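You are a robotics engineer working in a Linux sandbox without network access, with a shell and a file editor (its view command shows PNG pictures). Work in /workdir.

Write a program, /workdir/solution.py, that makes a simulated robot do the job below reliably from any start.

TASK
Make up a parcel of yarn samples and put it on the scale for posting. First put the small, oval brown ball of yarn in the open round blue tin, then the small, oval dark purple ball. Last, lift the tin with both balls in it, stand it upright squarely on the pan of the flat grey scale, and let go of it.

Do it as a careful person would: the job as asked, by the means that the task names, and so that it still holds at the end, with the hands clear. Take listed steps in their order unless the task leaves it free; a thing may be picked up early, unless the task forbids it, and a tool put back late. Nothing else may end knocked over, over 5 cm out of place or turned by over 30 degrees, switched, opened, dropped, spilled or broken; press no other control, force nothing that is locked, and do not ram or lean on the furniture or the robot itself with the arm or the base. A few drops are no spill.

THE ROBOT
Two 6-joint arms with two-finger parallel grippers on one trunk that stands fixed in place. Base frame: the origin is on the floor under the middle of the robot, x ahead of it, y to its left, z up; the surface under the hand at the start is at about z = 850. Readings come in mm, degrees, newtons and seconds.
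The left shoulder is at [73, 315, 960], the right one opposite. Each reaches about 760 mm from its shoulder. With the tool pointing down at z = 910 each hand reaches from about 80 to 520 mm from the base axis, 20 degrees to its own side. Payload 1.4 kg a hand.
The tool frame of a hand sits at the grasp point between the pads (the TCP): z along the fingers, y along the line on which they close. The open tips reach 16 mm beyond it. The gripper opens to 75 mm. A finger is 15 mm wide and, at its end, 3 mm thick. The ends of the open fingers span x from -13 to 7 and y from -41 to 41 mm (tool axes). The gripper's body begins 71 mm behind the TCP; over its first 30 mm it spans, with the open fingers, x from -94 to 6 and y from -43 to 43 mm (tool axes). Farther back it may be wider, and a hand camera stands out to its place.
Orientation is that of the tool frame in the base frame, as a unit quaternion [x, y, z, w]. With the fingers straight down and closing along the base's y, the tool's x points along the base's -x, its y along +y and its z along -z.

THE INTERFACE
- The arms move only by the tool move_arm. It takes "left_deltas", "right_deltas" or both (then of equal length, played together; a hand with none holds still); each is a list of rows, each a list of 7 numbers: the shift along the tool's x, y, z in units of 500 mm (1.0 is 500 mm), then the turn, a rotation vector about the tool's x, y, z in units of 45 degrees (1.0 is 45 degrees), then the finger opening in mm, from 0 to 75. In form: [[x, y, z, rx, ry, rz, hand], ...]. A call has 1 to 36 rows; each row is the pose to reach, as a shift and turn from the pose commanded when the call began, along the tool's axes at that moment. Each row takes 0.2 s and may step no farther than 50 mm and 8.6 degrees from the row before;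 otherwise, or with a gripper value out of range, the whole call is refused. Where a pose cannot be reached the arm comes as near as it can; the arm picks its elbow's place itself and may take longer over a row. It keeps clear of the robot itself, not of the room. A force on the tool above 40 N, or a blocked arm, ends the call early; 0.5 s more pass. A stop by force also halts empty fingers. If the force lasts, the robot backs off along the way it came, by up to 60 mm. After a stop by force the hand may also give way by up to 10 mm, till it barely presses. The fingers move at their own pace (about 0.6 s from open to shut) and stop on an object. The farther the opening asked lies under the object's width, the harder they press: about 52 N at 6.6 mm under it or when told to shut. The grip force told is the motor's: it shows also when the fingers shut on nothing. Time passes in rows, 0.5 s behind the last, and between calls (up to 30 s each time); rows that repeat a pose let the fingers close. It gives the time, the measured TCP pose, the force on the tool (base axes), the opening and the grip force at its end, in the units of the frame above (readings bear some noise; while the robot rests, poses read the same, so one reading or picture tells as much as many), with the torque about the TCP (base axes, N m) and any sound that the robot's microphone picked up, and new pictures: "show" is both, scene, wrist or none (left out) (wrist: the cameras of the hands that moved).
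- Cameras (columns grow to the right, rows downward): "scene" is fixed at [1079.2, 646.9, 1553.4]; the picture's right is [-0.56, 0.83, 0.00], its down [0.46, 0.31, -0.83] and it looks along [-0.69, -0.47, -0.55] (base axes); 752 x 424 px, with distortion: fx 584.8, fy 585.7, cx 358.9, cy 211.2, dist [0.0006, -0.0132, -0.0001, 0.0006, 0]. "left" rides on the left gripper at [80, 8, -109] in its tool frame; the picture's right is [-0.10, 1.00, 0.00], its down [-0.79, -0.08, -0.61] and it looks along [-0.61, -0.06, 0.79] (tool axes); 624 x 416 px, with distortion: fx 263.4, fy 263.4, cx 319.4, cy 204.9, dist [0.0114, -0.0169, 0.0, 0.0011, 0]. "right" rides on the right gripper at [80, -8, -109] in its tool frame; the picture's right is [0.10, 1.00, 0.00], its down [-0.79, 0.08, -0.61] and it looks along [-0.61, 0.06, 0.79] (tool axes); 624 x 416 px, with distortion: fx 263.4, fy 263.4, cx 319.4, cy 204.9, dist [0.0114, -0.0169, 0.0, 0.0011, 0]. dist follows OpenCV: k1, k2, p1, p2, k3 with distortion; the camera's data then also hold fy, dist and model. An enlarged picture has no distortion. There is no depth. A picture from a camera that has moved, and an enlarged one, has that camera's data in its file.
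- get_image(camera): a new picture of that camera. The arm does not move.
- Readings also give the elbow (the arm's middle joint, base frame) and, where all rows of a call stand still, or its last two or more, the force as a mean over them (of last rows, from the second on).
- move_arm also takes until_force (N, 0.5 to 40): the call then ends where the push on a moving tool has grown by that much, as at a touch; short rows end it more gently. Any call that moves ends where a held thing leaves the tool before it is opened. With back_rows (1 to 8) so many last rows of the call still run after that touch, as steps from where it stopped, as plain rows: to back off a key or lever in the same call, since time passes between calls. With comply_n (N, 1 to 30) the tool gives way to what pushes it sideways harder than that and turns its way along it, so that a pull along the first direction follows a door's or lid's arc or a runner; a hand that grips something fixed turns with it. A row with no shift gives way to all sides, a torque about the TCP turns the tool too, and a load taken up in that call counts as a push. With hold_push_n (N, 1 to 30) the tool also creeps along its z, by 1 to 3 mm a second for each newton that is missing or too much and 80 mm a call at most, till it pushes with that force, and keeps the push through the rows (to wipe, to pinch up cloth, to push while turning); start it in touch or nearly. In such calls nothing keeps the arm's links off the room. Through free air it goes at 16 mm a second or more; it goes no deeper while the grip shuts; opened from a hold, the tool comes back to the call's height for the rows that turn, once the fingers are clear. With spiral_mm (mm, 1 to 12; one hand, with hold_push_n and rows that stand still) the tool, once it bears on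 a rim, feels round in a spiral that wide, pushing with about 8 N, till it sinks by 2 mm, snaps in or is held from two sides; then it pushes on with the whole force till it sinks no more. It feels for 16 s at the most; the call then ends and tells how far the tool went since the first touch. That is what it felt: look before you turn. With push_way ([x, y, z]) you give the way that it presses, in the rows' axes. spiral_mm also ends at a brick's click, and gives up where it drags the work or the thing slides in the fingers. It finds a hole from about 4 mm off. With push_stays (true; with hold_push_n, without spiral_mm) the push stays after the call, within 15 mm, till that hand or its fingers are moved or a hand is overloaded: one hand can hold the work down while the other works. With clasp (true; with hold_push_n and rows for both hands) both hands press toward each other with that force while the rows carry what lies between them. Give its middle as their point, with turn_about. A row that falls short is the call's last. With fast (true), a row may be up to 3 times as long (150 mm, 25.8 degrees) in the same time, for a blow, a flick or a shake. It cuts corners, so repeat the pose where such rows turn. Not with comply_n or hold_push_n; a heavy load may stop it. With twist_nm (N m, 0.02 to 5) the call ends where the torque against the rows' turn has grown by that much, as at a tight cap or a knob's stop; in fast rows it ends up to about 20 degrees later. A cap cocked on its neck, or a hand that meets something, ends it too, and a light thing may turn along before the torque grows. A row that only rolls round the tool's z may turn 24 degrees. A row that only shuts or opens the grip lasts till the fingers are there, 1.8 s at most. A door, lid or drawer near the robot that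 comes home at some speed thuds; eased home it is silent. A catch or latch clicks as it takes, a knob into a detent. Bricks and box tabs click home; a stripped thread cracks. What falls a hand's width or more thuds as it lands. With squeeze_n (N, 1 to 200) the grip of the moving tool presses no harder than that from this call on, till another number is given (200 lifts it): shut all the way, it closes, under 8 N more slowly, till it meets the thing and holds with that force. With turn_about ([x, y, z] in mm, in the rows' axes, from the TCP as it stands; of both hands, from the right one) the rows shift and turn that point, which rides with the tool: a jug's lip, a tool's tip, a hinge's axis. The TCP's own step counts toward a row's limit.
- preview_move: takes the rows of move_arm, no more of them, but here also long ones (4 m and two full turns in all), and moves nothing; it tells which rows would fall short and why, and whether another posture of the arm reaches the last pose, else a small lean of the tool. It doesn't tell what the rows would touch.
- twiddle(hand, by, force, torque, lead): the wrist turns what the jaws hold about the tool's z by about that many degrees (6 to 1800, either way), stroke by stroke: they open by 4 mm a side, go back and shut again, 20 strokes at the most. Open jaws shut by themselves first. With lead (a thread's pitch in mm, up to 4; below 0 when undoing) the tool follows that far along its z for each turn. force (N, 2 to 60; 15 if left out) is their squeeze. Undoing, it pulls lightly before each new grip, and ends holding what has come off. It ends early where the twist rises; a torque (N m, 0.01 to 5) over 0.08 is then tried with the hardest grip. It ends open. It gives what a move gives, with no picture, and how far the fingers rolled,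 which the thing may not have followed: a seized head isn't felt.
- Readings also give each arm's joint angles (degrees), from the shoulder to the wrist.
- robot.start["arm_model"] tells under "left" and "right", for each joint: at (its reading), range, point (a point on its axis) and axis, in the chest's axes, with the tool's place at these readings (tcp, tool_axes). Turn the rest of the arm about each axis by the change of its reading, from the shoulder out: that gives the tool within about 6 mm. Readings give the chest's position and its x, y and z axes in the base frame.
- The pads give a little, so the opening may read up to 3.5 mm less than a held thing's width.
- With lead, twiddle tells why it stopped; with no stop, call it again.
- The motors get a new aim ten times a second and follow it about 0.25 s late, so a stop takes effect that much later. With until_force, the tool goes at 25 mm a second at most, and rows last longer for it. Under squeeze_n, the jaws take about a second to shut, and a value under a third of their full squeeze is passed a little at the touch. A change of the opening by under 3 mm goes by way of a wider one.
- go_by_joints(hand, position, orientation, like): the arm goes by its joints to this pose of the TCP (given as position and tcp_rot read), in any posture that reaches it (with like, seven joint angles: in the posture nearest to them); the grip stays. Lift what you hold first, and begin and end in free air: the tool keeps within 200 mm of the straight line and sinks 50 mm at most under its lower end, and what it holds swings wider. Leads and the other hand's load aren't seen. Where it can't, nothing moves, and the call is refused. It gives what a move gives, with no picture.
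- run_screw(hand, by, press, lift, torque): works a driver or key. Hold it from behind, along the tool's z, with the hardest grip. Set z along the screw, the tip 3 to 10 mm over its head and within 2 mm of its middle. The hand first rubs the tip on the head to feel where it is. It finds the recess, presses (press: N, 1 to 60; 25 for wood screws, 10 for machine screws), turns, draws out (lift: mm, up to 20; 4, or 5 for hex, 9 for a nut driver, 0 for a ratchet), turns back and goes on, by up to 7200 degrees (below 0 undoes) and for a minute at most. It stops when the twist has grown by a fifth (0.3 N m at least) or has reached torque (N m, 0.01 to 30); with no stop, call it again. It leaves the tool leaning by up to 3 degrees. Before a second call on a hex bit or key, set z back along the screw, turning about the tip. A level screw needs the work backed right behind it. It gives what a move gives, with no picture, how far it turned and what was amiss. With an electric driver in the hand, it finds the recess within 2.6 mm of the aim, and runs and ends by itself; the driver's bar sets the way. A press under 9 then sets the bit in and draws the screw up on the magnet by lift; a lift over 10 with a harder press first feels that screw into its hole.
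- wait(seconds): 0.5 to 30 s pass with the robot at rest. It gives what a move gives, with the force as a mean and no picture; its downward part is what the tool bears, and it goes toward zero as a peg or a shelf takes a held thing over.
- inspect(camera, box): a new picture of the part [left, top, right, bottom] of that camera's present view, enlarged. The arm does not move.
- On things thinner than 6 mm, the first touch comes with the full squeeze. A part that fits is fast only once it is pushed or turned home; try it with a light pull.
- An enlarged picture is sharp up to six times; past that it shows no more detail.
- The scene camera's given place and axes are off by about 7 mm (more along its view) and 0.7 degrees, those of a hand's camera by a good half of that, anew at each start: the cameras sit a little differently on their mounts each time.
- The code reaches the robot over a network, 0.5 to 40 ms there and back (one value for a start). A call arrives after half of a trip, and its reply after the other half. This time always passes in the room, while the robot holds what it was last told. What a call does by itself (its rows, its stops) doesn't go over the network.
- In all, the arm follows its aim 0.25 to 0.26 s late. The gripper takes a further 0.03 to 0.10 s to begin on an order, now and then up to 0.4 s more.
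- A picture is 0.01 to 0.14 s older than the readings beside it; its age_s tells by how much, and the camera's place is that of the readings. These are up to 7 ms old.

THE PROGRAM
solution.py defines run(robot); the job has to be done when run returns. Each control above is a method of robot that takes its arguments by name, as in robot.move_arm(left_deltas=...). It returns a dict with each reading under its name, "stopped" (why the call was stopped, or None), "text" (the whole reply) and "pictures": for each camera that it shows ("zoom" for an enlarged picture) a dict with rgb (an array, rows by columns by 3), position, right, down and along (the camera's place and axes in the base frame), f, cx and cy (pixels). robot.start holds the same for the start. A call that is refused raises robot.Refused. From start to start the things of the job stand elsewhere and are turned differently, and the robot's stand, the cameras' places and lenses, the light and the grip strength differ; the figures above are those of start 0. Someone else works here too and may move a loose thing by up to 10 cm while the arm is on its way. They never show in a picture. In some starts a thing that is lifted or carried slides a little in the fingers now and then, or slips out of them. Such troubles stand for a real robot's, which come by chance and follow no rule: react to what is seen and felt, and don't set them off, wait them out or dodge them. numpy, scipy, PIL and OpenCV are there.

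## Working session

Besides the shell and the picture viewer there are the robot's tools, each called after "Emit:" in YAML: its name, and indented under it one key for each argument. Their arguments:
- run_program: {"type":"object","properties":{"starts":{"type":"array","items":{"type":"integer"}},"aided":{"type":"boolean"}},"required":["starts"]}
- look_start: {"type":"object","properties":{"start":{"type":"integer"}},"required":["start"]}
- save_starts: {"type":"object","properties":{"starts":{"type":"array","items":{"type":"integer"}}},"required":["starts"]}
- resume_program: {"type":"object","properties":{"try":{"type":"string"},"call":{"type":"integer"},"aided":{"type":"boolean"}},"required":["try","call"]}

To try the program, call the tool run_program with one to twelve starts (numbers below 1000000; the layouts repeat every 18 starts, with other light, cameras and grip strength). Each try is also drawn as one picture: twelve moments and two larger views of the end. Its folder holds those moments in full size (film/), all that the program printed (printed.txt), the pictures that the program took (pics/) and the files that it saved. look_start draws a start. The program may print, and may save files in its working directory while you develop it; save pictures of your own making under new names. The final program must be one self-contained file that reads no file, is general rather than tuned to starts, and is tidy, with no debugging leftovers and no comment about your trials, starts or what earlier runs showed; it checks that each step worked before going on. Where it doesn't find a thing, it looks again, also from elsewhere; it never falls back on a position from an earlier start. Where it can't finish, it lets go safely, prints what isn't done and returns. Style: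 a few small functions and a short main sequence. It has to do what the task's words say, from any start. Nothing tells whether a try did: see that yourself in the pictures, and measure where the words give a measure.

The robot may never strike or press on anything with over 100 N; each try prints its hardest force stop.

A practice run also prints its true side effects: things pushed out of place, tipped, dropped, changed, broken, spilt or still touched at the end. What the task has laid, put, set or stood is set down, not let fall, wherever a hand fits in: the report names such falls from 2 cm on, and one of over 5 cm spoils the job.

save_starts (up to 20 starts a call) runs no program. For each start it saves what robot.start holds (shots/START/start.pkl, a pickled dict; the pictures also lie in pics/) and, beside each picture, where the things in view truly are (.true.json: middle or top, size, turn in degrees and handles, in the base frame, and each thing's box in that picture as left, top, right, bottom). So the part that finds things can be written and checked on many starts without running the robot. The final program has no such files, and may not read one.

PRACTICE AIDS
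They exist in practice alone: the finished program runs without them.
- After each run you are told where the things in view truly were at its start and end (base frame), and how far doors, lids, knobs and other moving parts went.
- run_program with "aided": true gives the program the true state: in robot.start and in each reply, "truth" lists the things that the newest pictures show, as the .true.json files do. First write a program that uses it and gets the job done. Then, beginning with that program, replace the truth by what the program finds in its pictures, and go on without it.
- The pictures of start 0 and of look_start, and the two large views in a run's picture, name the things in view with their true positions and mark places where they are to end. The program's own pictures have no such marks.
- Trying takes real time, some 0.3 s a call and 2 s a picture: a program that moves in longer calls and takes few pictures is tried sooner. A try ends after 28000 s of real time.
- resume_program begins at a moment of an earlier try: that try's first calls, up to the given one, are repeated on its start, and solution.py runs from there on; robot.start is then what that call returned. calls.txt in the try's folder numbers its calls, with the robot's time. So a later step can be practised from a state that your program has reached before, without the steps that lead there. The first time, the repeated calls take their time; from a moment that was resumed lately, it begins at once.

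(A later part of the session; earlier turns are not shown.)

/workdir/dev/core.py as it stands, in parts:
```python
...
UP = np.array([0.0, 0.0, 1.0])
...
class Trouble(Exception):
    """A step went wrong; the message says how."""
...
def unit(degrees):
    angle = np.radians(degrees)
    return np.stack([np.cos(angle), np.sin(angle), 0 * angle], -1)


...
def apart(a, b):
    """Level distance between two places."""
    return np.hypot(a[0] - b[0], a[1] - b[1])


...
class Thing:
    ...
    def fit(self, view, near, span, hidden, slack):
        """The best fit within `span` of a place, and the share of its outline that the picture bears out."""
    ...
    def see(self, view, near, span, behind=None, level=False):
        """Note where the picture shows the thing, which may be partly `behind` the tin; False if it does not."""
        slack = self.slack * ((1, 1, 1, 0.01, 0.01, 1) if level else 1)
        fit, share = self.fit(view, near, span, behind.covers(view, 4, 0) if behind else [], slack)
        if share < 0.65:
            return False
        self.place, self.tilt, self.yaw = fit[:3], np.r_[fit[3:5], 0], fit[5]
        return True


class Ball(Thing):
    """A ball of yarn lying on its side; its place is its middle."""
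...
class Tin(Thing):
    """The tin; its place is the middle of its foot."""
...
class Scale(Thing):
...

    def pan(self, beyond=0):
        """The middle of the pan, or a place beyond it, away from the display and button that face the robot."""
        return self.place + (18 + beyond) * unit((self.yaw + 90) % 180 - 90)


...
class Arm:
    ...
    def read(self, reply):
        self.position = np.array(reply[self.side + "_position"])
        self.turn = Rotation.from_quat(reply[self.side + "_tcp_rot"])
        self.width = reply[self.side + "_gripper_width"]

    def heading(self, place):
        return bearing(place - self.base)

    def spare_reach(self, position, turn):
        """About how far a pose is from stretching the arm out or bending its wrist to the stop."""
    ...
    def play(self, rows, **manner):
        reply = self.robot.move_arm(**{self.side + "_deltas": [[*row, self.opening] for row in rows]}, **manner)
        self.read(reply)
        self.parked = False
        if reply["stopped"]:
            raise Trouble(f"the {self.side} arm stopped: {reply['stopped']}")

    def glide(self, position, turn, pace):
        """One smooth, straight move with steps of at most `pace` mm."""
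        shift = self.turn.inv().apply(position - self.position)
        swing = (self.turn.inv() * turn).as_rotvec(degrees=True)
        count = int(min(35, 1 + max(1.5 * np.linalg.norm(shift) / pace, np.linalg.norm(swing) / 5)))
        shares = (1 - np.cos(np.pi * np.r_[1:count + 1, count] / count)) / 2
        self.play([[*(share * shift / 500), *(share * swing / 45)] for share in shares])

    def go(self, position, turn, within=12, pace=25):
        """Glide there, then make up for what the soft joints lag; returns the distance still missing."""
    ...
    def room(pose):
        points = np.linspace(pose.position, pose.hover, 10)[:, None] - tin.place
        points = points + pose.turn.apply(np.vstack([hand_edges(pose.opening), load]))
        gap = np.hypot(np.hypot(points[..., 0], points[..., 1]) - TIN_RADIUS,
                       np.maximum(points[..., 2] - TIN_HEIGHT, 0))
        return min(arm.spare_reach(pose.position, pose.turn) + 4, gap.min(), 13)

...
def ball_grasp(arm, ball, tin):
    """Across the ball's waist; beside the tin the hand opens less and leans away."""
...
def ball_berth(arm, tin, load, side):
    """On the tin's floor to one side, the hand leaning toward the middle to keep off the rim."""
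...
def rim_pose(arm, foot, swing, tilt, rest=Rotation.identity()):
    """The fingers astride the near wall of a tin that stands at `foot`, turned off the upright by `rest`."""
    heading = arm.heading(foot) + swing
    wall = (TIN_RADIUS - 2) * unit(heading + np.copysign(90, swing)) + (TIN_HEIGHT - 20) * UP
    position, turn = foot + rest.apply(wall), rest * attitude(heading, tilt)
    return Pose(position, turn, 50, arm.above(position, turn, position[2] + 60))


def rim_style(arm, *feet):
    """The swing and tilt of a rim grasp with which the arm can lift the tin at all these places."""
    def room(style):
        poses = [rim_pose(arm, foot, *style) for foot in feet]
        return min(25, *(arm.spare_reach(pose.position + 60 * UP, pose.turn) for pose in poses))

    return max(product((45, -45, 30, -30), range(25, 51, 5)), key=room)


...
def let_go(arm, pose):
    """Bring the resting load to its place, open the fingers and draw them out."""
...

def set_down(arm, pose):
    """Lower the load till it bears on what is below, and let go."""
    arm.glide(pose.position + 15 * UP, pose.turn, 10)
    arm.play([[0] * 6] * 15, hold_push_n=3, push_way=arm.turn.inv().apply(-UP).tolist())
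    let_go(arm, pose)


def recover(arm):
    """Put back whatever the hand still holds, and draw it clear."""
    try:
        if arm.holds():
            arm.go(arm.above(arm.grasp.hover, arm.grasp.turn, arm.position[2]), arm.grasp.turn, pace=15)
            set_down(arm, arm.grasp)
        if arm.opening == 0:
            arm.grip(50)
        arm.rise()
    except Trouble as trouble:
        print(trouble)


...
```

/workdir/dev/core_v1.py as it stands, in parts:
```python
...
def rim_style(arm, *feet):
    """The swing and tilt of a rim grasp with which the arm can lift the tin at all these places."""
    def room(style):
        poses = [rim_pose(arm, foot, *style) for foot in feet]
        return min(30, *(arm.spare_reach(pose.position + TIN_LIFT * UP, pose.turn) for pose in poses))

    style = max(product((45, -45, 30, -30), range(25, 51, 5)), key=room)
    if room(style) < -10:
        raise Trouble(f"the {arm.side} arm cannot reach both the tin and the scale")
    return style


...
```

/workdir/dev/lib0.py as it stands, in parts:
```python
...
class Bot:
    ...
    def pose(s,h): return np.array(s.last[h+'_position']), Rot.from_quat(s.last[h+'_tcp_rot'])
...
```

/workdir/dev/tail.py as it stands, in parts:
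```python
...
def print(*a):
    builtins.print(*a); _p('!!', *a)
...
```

```bash
cd /workdir && cat > dev/t_reach.py <<'EOF'
import sys,pickle,json,time; sys.path.insert(0,'dev')
from core import *
class R: pass
for s in range(18):
    r=R(); r.start=pickle.load(open(f'shots/{s}/start.pkl','rb'))
    T={x['name']:x for x in json.load(open(f'shots/{s}/pics/000_scene.true.json'))['things']}
    L,Rr=Arm(r,'left'),Arm(r,'right'); tin=Tin(); p0=np.array(T['sample tin']['centre'])-45*UP
    pan=np.array(T['yarn scale pan']['top'])
    out=[]
    for d in (0,50,100):
        f=p0+d*unit(Rr.heading(p0)); st=rim_style(Rr,f,pan)
        sp=[round(Rr.spare_reach(rim_pose(Rr,x,*st).position+h*UP,rim_pose(Rr,x,*st).turn)) for x in (f,pan) for h in (0,60)]
        out.append(f'R{apart(f,Rr.base):.0f} {st} {sp}')
    f=pan+100*unit(Rr.heading(pan)); st=rim_style(Rr,p0,f)
    sp=[round(Rr.spare_reach(rim_pose(Rr,x,*st).position+h*UP,rim_pose(Rr,x,*st).turn)) for x in (p0,f) for h in (0,60)]
    out.append(f'pan{apart(f,Rr.base):.0f} {sp}')
    b=Ball('brown',90,21,.3); b.place=np.array(T['walnut yarn ball']['centre']); tin.place=p0
    g=ball_grasp(L,b,tin); load=g.turn.inv().apply(b.surface+b.place-g.position)
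    tin.place=p0+100*unit(L.heading(p0))
    try:
        p=ball_berth(L,tin,load,1); o=f'L{apart(tin.place,L.base):.0f} t{180-p.turn.as_euler("ZXY",degrees=True)[2]:.0f} {L.spare_reach(p.position,p.turn):.0f} hoverin {apart(p.hover,p.position):.0f}'
    except Trouble as t: o=f'L{apart(tin.place,L.base):.0f} NO'
    print(s,*out,o,sep=' | ')
EOF
python dev/t_reach.py
```

```text
0 | R595 (45, 40) [52, 26, 112, 79] | R645 (30, 50) [46, 23, 153, 122] | R695 (-30, 50) [-2, -23, 153, 122] | pan620 [85, 60, 55, 29] | L606 t40 28 hoverin 25
1 | R479 (45, 25) [107, 75, 80, 47] | R529 (45, 25) [63, 33, 80, 47] | R579 (45, 40) [66, 39, 129, 95] | pan600 [173, 140, 57, 29] | L636 t45 17 hoverin 35
2 | R490 (45, 25) [98, 66, 80, 47] | R540 (45, 30) [70, 41, 96, 63] | R590 (45, 40) [57, 30, 129, 95] | pan600 [164, 131, 56, 29] | L624 t45 29 hoverin 20
3 | R574 (45, 45) [88, 61, 57, 29] | R624 (45, 50) [58, 34, 74, 47] | R674 (30, 50) [18, -4, 81, 54] | pan700 [112, 86, -12, -35] | L610 t40 24 hoverin 30
4 | R562 (45, 35) [66, 38, 112, 79] | R612 (45, 45) [53, 27, 145, 112] | R662 (-30, 50) [29, 7, 171, 138] | pan601 [99, 71, 56, 29] | L621 t40 13 hoverin 40
5 | R592 (45, 40) [55, 29, 129, 95] | R642 (30, 50) [49, 26, 171, 138] | R692 (30, 50) [1, -20, 171, 138] | pan600 [72, 46, 57, 29] | L648 t45 6 hoverin 45
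6 | R530 (45, 35) [95, 65, 63, 33] | R580 (45, 40) [66, 39, 79, 49] | R630 (45, 50) [52, 29, 113, 83] | pan657 [152, 124, 28, 4] | L596 t35 16 hoverin 40
7 | R508 (45, 25) [82, 52, 122, 86] | R558 (45, 30) [53, 25, 138, 101] | R608 (45, 45) [57, 32, 187, 150] | pan551 [115, 83, 68, 38] | L625 t45 29 hoverin 25
8 | R505 (45, 25) [84, 54, 73, 41] | R555 (45, 30) [55, 27, 89, 57] | R605 (45, 45) [59, 34, 139, 106] | pan608 [167, 136, 66, 40] | L567 t30 22 hoverin 35
9 | R499 (45, 25) [90, 58, 125, 88] | R549 (45, 30) [61, 32, 140, 104] | R599 (45, 45) [65, 39, 190, 152] | pan548 [122, 90, 71, 40] | L671 t45 4 hoverin 50
10 | R530 (45, 45) [128, 98, 57, 29] | R580 (45, 45) [82, 56, 57, 29] | R630 (45, 50) [52, 29, 74, 47] | pan700 [153, 124, -12, -35] | L633 t45 21 hoverin 30
11 | R529 (45, 25) [63, 34, 115, 80] | R579 (45, 40) [67, 40, 164, 127] | R629 (45, 50) [54, 30, 197, 161] | pan559 [96, 66, 61, 31] | L589 t35 31 hoverin 25
12 | R439 (45, 25) [142, 107, 80, 47] | R489 (45, 25) [98, 67, 80, 47] | R539 (45, 30) [70, 41, 96, 63] | pan601 [207, 170, 56, 29] | L591 t35 29 hoverin 25
13 | R554 (45, 30) [57, 28, 96, 63] | R604 (45, 45) [60, 35, 145, 112] | R654 (30, 50) [37, 15, 171, 138] | pan601 [106, 78, 56, 29] | L616 t40 18 hoverin 35
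14 | R534 (45, 25) [59, 30, 115, 80] | R584 (45, 40) [62, 35, 164, 127] | R634 (45, 50) [49, 25, 198, 161] | pan559 [91, 62, 61, 31] | L509 t25 57 hoverin 0
15 | R604 (45, 45) [60, 35, 180, 144] | R654 (30, 50) [37, 15, 206, 170] | R704 (-30, 50) [-11, -31, 206, 170] | pan559 [60, 35, 94, 64] | L600 t40 34 hoverin 20
16 | R521 (45, 45) [136, 106, 57, 29] | R571 (45, 45) [91, 64, 57, 29] | R621 (45, 50) [61, 37, 74, 47] | pan700 [161, 131, -12, -35] | L655 t45 -1 hoverin 55
17 | R572 (45, 45) [90, 63, 57, 29] | R622 (45, 50) [60, 36, 73, 46] | R672 (30, 50) [20, -2, 81, 54] | pan700 [114, 88, -13, -35] | L635 t45 19 hoverin 35
```

View /workdir/dev/a.png

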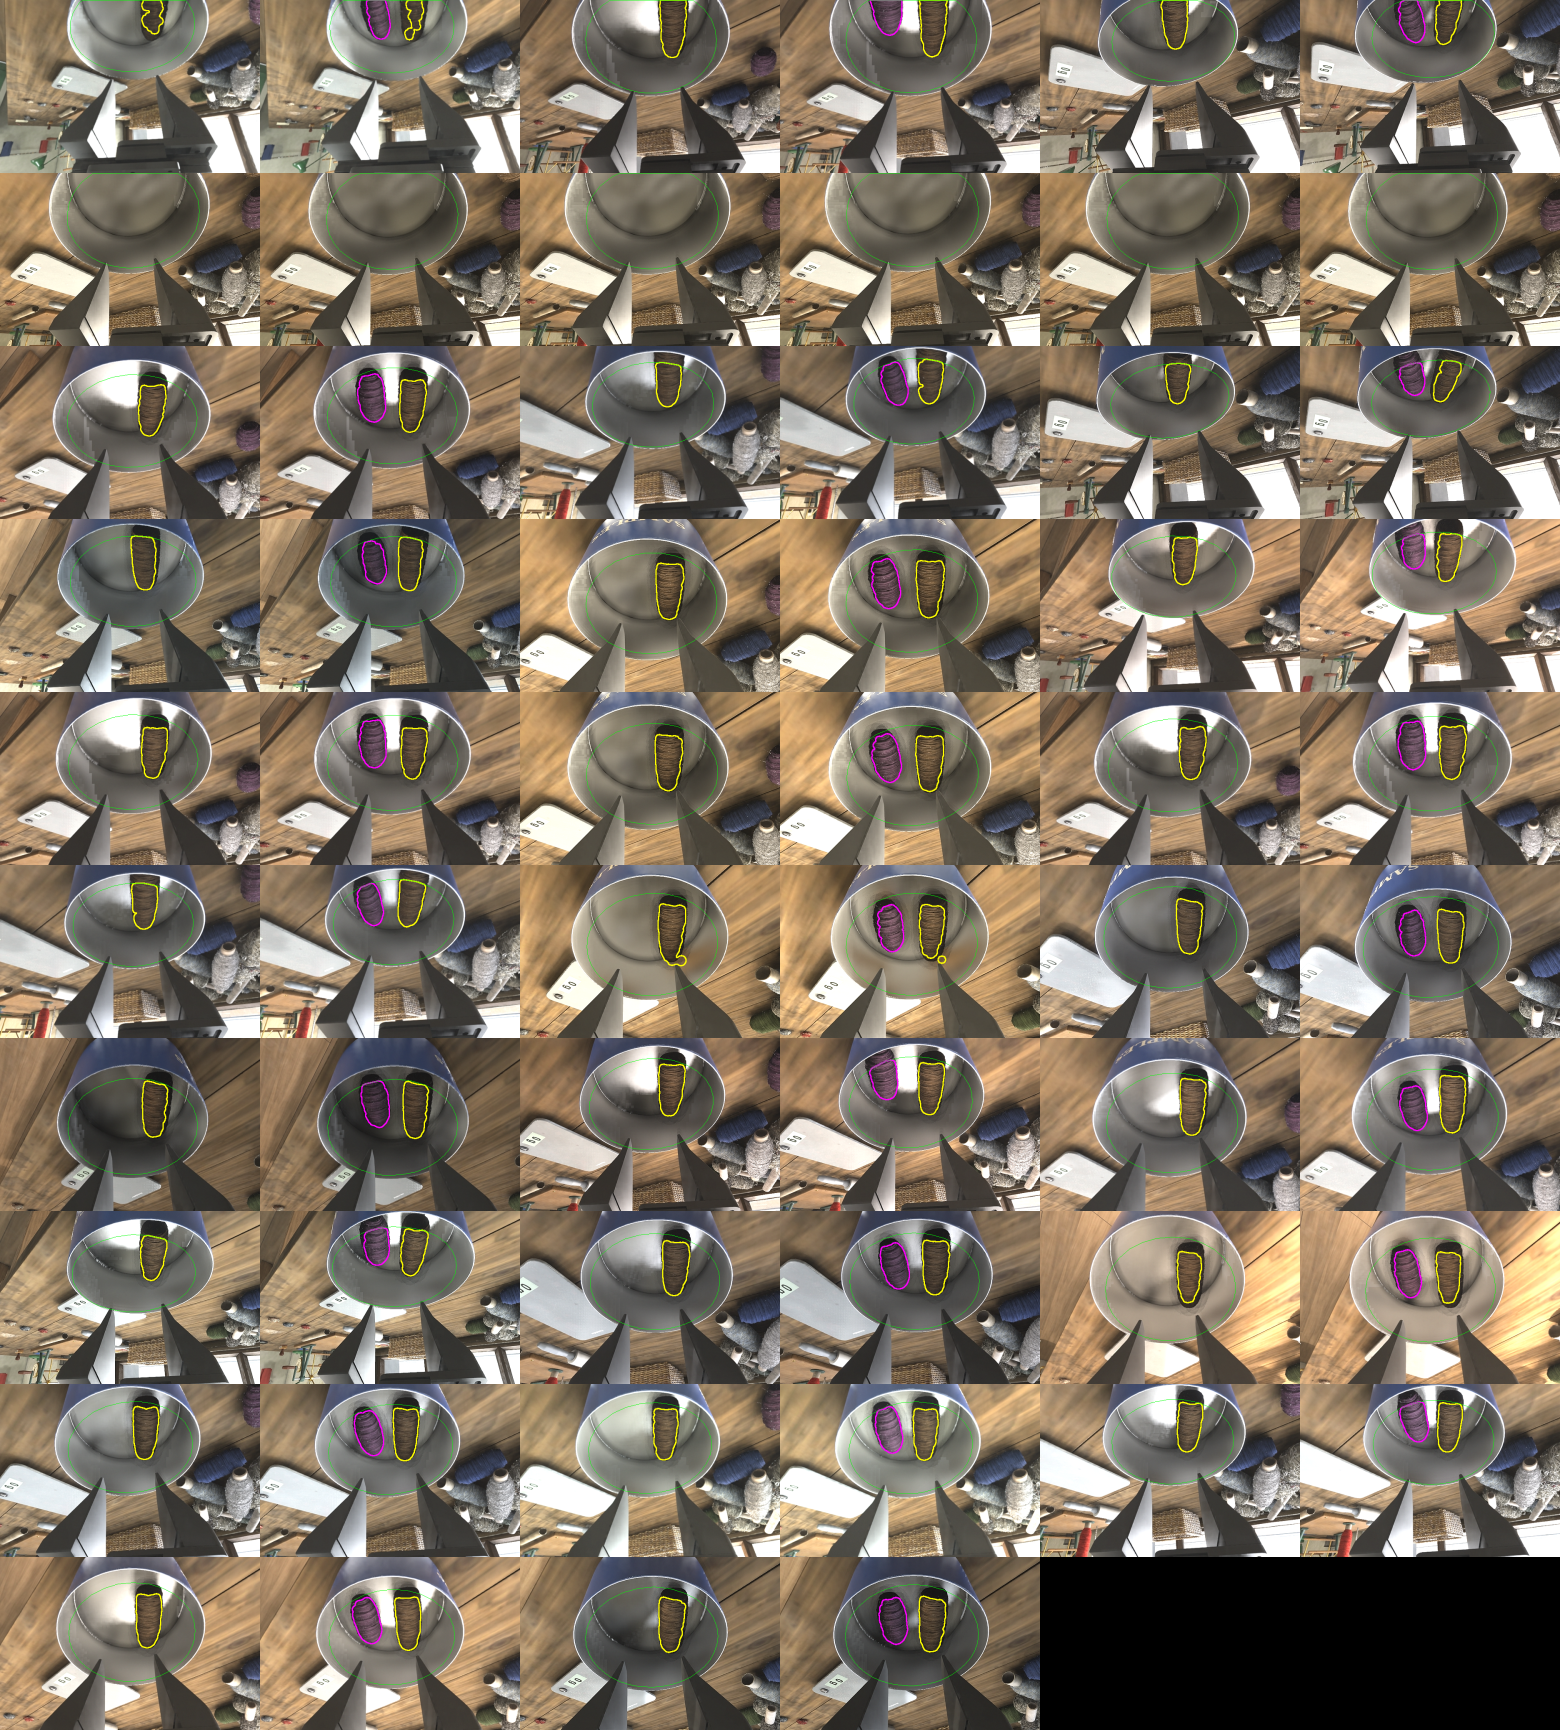

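```bash
cd /workdir && time python dev/t_all2.py 'scale' '00[7-9]*' '010*'
```

```text
left scale90 True 0 worst true [] best false ['011#61:0.58', '011#64:0.53', '011#60:0.44'] tilt  
right scale90 False 53 worst true ['727#32:0.75', '728#24:0.95', '728#25:0.95', '022#22:0.98'] best false [] tilt [0.4 0.3] [1.1 1.7]
right scale90 True 68 worst true ['011#47:0.28!', '011#66:0.47!', '011#67:0.38!', '06#34:0.59!'] best false ['06#34:0.59', '011#55:0.50', '06#62:0.50'] tilt [-0.2  0. ] [0.9 1.1]
scene scale100 False 8 worst true ['721#25:1.00', '723#25:1.00', '727#25:1.00', '728#23:1.00'] best false ['723#24:0.75', '923#22:0.55', '723#22:0.44'] tilt [-0.7  0.2] [1.1 0.5]
scene scale100 True 4 worst true ['832#52:0.39!', '06#33:0.36!', '011#25:0.80', '011#68:0.80'] best false ['011#34:0.52', '832#58:0.51', '832#65:0.50'] tilt [0.7 2. ] [2.3 1.6]
real	2m34.860s
user	4m25.018s
sys	0m5.980s
```

```bash
cd /workdir && python - <<'EOF'
import pickle,numpy as np
np.set_printoptions(suppress=True,precision=1,linewidth=200)
R=pickle.load(open('/tmp/R.pkl','rb'))
a=[r for r in R if r['cam']=='right' and r['on']]
for r in sorted(a,key=lambda r:r['sh']):
    if r['inside'] and (r['sh']>.55 or np.hypot(*r['err'][:2])<30): print(r['run'],r['i'],round(r['sh'],2),r['err'],r['q'][3:], end=' || ')
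EOF
```

```text
010_start6 31 0.59 [ 1.4 -9.   7.9] [-0.2 -2.  -2.1] || 010_start6 34 0.59 [110.6 -83.    2.2] [ -0.6   0.1 -91.4] || 010_start14 26 0.89 [ 6.7 -8.3 -8.1] [ 0.6  0.1 -5.7] || 008_start32 70 0.89 [  7.3 -15.   -0.6] [-0.4  0.3 -6.5] || 008_start21 48 0.97 [ -4.3   5.3 -14.6] [0.5 0.4 1. ] || 009_start21 28 0.97 [-8.4  0.1 -6.2] [-0.1  0.   0.3] || 010_start11 73 0.97 [-16.1   4.3  -9.9] [-2.7 -0.4  3.3] || 007_start34 32 0.97 [-5.6 -1.3 -0.2] [-0.2 -0.1 -1.3] || 007_start32 47 0.97 [ 6.6 -7.5 -3.2] [-0.1 -0.3 -5.8] || 007_start21 31 1.0 [-7.8 -3.1 -5.8] [ 0.  -0.4  0.2] || 007_start23 31 1.0 [-1.4  3.7  4. ] [ 0.  -0.4  0.7] || 007_start27 35 1.0 [-2.9 -5.2 -3.2] [ 0.3 -0.6 -0.8] || 007_start28 29 1.0 [-0.9 -0.4 -5. ] [-0.2 -0.   2.2] || 007_start28 32 1.0 [-0.6 -0.6 -3.1] [-0.7 -1.3  1.8] || 007_start28 35 1.0 [-1.2 -0.3 -4.5] [-1.1  0.3  1.8] || 007_start32 29 1.0 [ 6.8 -8.7 -3.5] [ 0.2 -0.6 -6. ] || 007_start32 32 1.0 [ 3.7 -5.9 -6.9] [ 0.1  4.1 -5.8] || 007_start32 35 1.0 [ 5.5 -5.6 -3.3] [-0.3  0.3 -5.7] || 007_start32 38 1.0 [ 6.2 -7.3 -2.5] [-0.2 -0.7 -6. ] || 007_start32 41 1.0 [ 5.9 -6.9 -3.4] [ 0.1 -0.3 -5.9] || 007_start32 44 1.0 [ 6.6 -6.3 -3.7] [ 0.4 -0.2 -5.7] || 008_start21 30 1.0 [-8.2 -0.6 -5.4] [-0.7 -0.5 -0. ] || 008_start21 35 1.0 [-8.  -3.2 -6.3] [0.2 0.  0. ] || 008_start21 39 1.0 [-8.  -3.2 -7. ] [ 0.3 -0.1  0.3] || 008_start21 44 1.0 [-8.3  0.2 -7.8] [1.  0.6 0.9] || 008_start21 52 1.0 [-9.5 -1.1 -9.4] [-1.   2.9 -0.3] || 008_start21 57 1.0 [-8.7 -0.2 -6.1] [-0.3 -0.   0.2] || 008_start32 28 1.0 [ 6.8 -6.8 -2.8] [ 0.5 -0.8 -5.8] || 008_start32 32 1.0 [ 6.  -4.5 -2.8] [ 0.1  0.2 -5.8] || 008_start32 36 1.0 [ 6.7 -4.5 -2.3] [ 0.4 -1.1 -5.5] || 008_start32 41 1.0 [ 8.7 -6.6 -4.3] [ 1.9 -1.7 -5. ] || 008_start32 46 1.0 [ 7.3 -7.  -4.2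] [ 1.1 -0.5 -5.6] || 008_start32 50 1.0 [ 6.4 -4.1 -5.7] [ 0.9  1.5 -5.9] || 008_start32 71 1.0 [ 6.8 -5.7 -3.2] [-0.1 -0.1 -5.9] || 009_start23 27 1.0 [-1.1  4.4  5.6] [-0.9 -1.2  0.5] || 009_start32 28 1.0 [ 6.1 -5.4 -2.3] [-0.3 -0.4 -5.7] || 009_start32 31 1.0 [ 5.3 -5.1 -5.4] [ 0.2  2.  -5.8] || 010_start11 24 1.0 [-14.8   3.8 -16.5] [-0.2  1.4  4.2] || 010_start11 26 1.0 [-16.6   3.3  -8.9] [-3.4 -0.   2.9] || 010_start11 28 1.0 [-15.8   3.8 -13.4] [-1.   1.4  3.8] || 010_start11 30 1.0 [-16.2   4.  -13. ] [-1.4  1.2  3.8] || 010_start11 32 1.0 [-15.8   4.2 -10.6] [-1.4 -0.2  3.9] || 010_start11 69 1.0 [-15.8   4.8 -12.7] [-0.6  0.6  4.3] || 010_start11 71 1.0 [-15.3   4.2 -14.1] [-0.2  1.3  4.2] || 010_start12 29 1.0 [-3.8 -6.9 -5.6] [-0.  -0.  -2.7] || 010_start12 32 1.0 [-3.4 -4.5 -5.4] [-0.3 -0.5 -2.6] || 010_start13 24 1.0 [ 2.7 -7.3  8.3] [-0.  -0.5 -1.9] || 010_start13 27 1.0 [ 3.5 -6.   7.7] [ 0.7 -0.8 -1.3] || 010_start14 23 1.0 [ 6.9 -8.8 -7.7] [ 1.2 -0.3 -5.4] || 010_start16 25 1.0 [-0.6 -4.3  3.7] [ 0.6 -1.2 -1.4] || 010_start16 28 1.0 [-0.8 -4.1  2.5] [ 0.7 -0.3 -1.3] || 010_start18 26 1.0 [ 4.  -3.2 -0.5] [ 0.4 -0.9 -1.9] || 010_start18 29 1.0 [ 3.8 -3.  -0.7] [ 0.5 -0.5 -1.8] || 010_start20 25 1.0 [ 2.6 -7.   4.3] [-0.2  0.1  0.2] || 010_start20 28 1.0 [ 2.6 -6.4  4.2] [-0.1 -0.2  0.1] || 010_start22 25 1.0 [ 0.7 -6.1 -9. ] [-0.8 -0.5 -1.2] || 010_start22 28 1.0 [ 0.8 -7.3 -9.8] [-0.8  0.2 -1. ] || 010_start4 24 1.0 [ 7.  -0.6 -5. ] [ 0.1 -1.1 -1.2] || 010_start4 27 1.0 [ 6.6 -0.1 -4.8] [ 1.  -1.  -0.7] || 010_start5 24 1.0 [0.2 4.7 5.9] [-0.6  0.4  0.6] || 010_start6 29 1.0 [ 1.8 -6.   5.6] [ 0.2 -0.7 -1.9] || 010_start8 25 1.0 [-2.8 -5.8  4.4] [-0.5  0.8 -1.2] || 010_start8 28 1.0 [-1.7 -5.6  4.5] [ 0.8 -0.6 -0.7] || 
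```

```bash
cd /workdir && python - <<'EOF'
s=open('dev/core.py').read()
def rep(a,b):
    global s
    assert s.count(a)==1,(s.count(a),a)
    s=s.replace(a,b)
rep('''        if share < 0.65:
            return False
        self.place, self.tilt, self.yaw = fit[:3], np.r_[fit[3:5], 0], fit[5]
        return True
''','''        if share < self.least_share(fit[:3]):
            return False
        self.place, self.tilt, self.yaw = fit[:3], np.r_[fit[3:5], 0], fit[5]
        return True

    def least_share(self, place):
        return 0.65
''')
rep('''    def pan(self, beyond=0):
''','''    def least_share(self, place):
        """Other pale things can pass for a corner of the scale, so a new place needs more proof than the known one."""
        return 0.5 if self.place is not None and apart(place, self.place) < 15 else 0.75

    def pan(self, beyond=0):
''')
rep('''    return max(product((45, -45, 30, -30), range(25, 51, 5)), key=room)
''','''    style = max(product((45, -45, 30, -30), range(25, 51, 5)), key=room)
    if room(style) < -45:
        raise Trouble(f"the {arm.side} arm cannot reach that far")
    return style
''')
rep('''def set_down(arm, pose):
    """Lower the load till it bears on what is below, and let go."""
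    arm.glide(pose.position + 15 * UP, pose.turn, 10)
    arm.play([[0] * 6] * 15, hold_push_n=3, push_way=arm.turn.inv().apply(-UP).tolist())
    let_go(arm, pose)
''','''def lower(arm, pose):
    """Lower the load till it bears on what is below."""
    arm.glide(pose.position + 15 * UP, pose.turn, 10)
    arm.play([[0] * 6] * 15, hold_push_n=3, push_way=arm.turn.inv().apply(-UP).tolist())


def set_down(arm, pose):
    lower(arm, pose)
    if arm.position[2] > pose.position[2] + 55:
        raise Trouble("the load did not get down to its place")
    let_go(arm, pose)
''')
rep('''            set_down(arm, arm.grasp)
''','''            lower(arm, arm.grasp)
            let_go(arm, arm.grasp)
''')
open('dev/core.py','w').write(s)
EOF
cat dev/core.py dev/tail.py > solution.py && python -c "import solution" && awk 'length>120' dev/core.py
```

```text
(no output)
```

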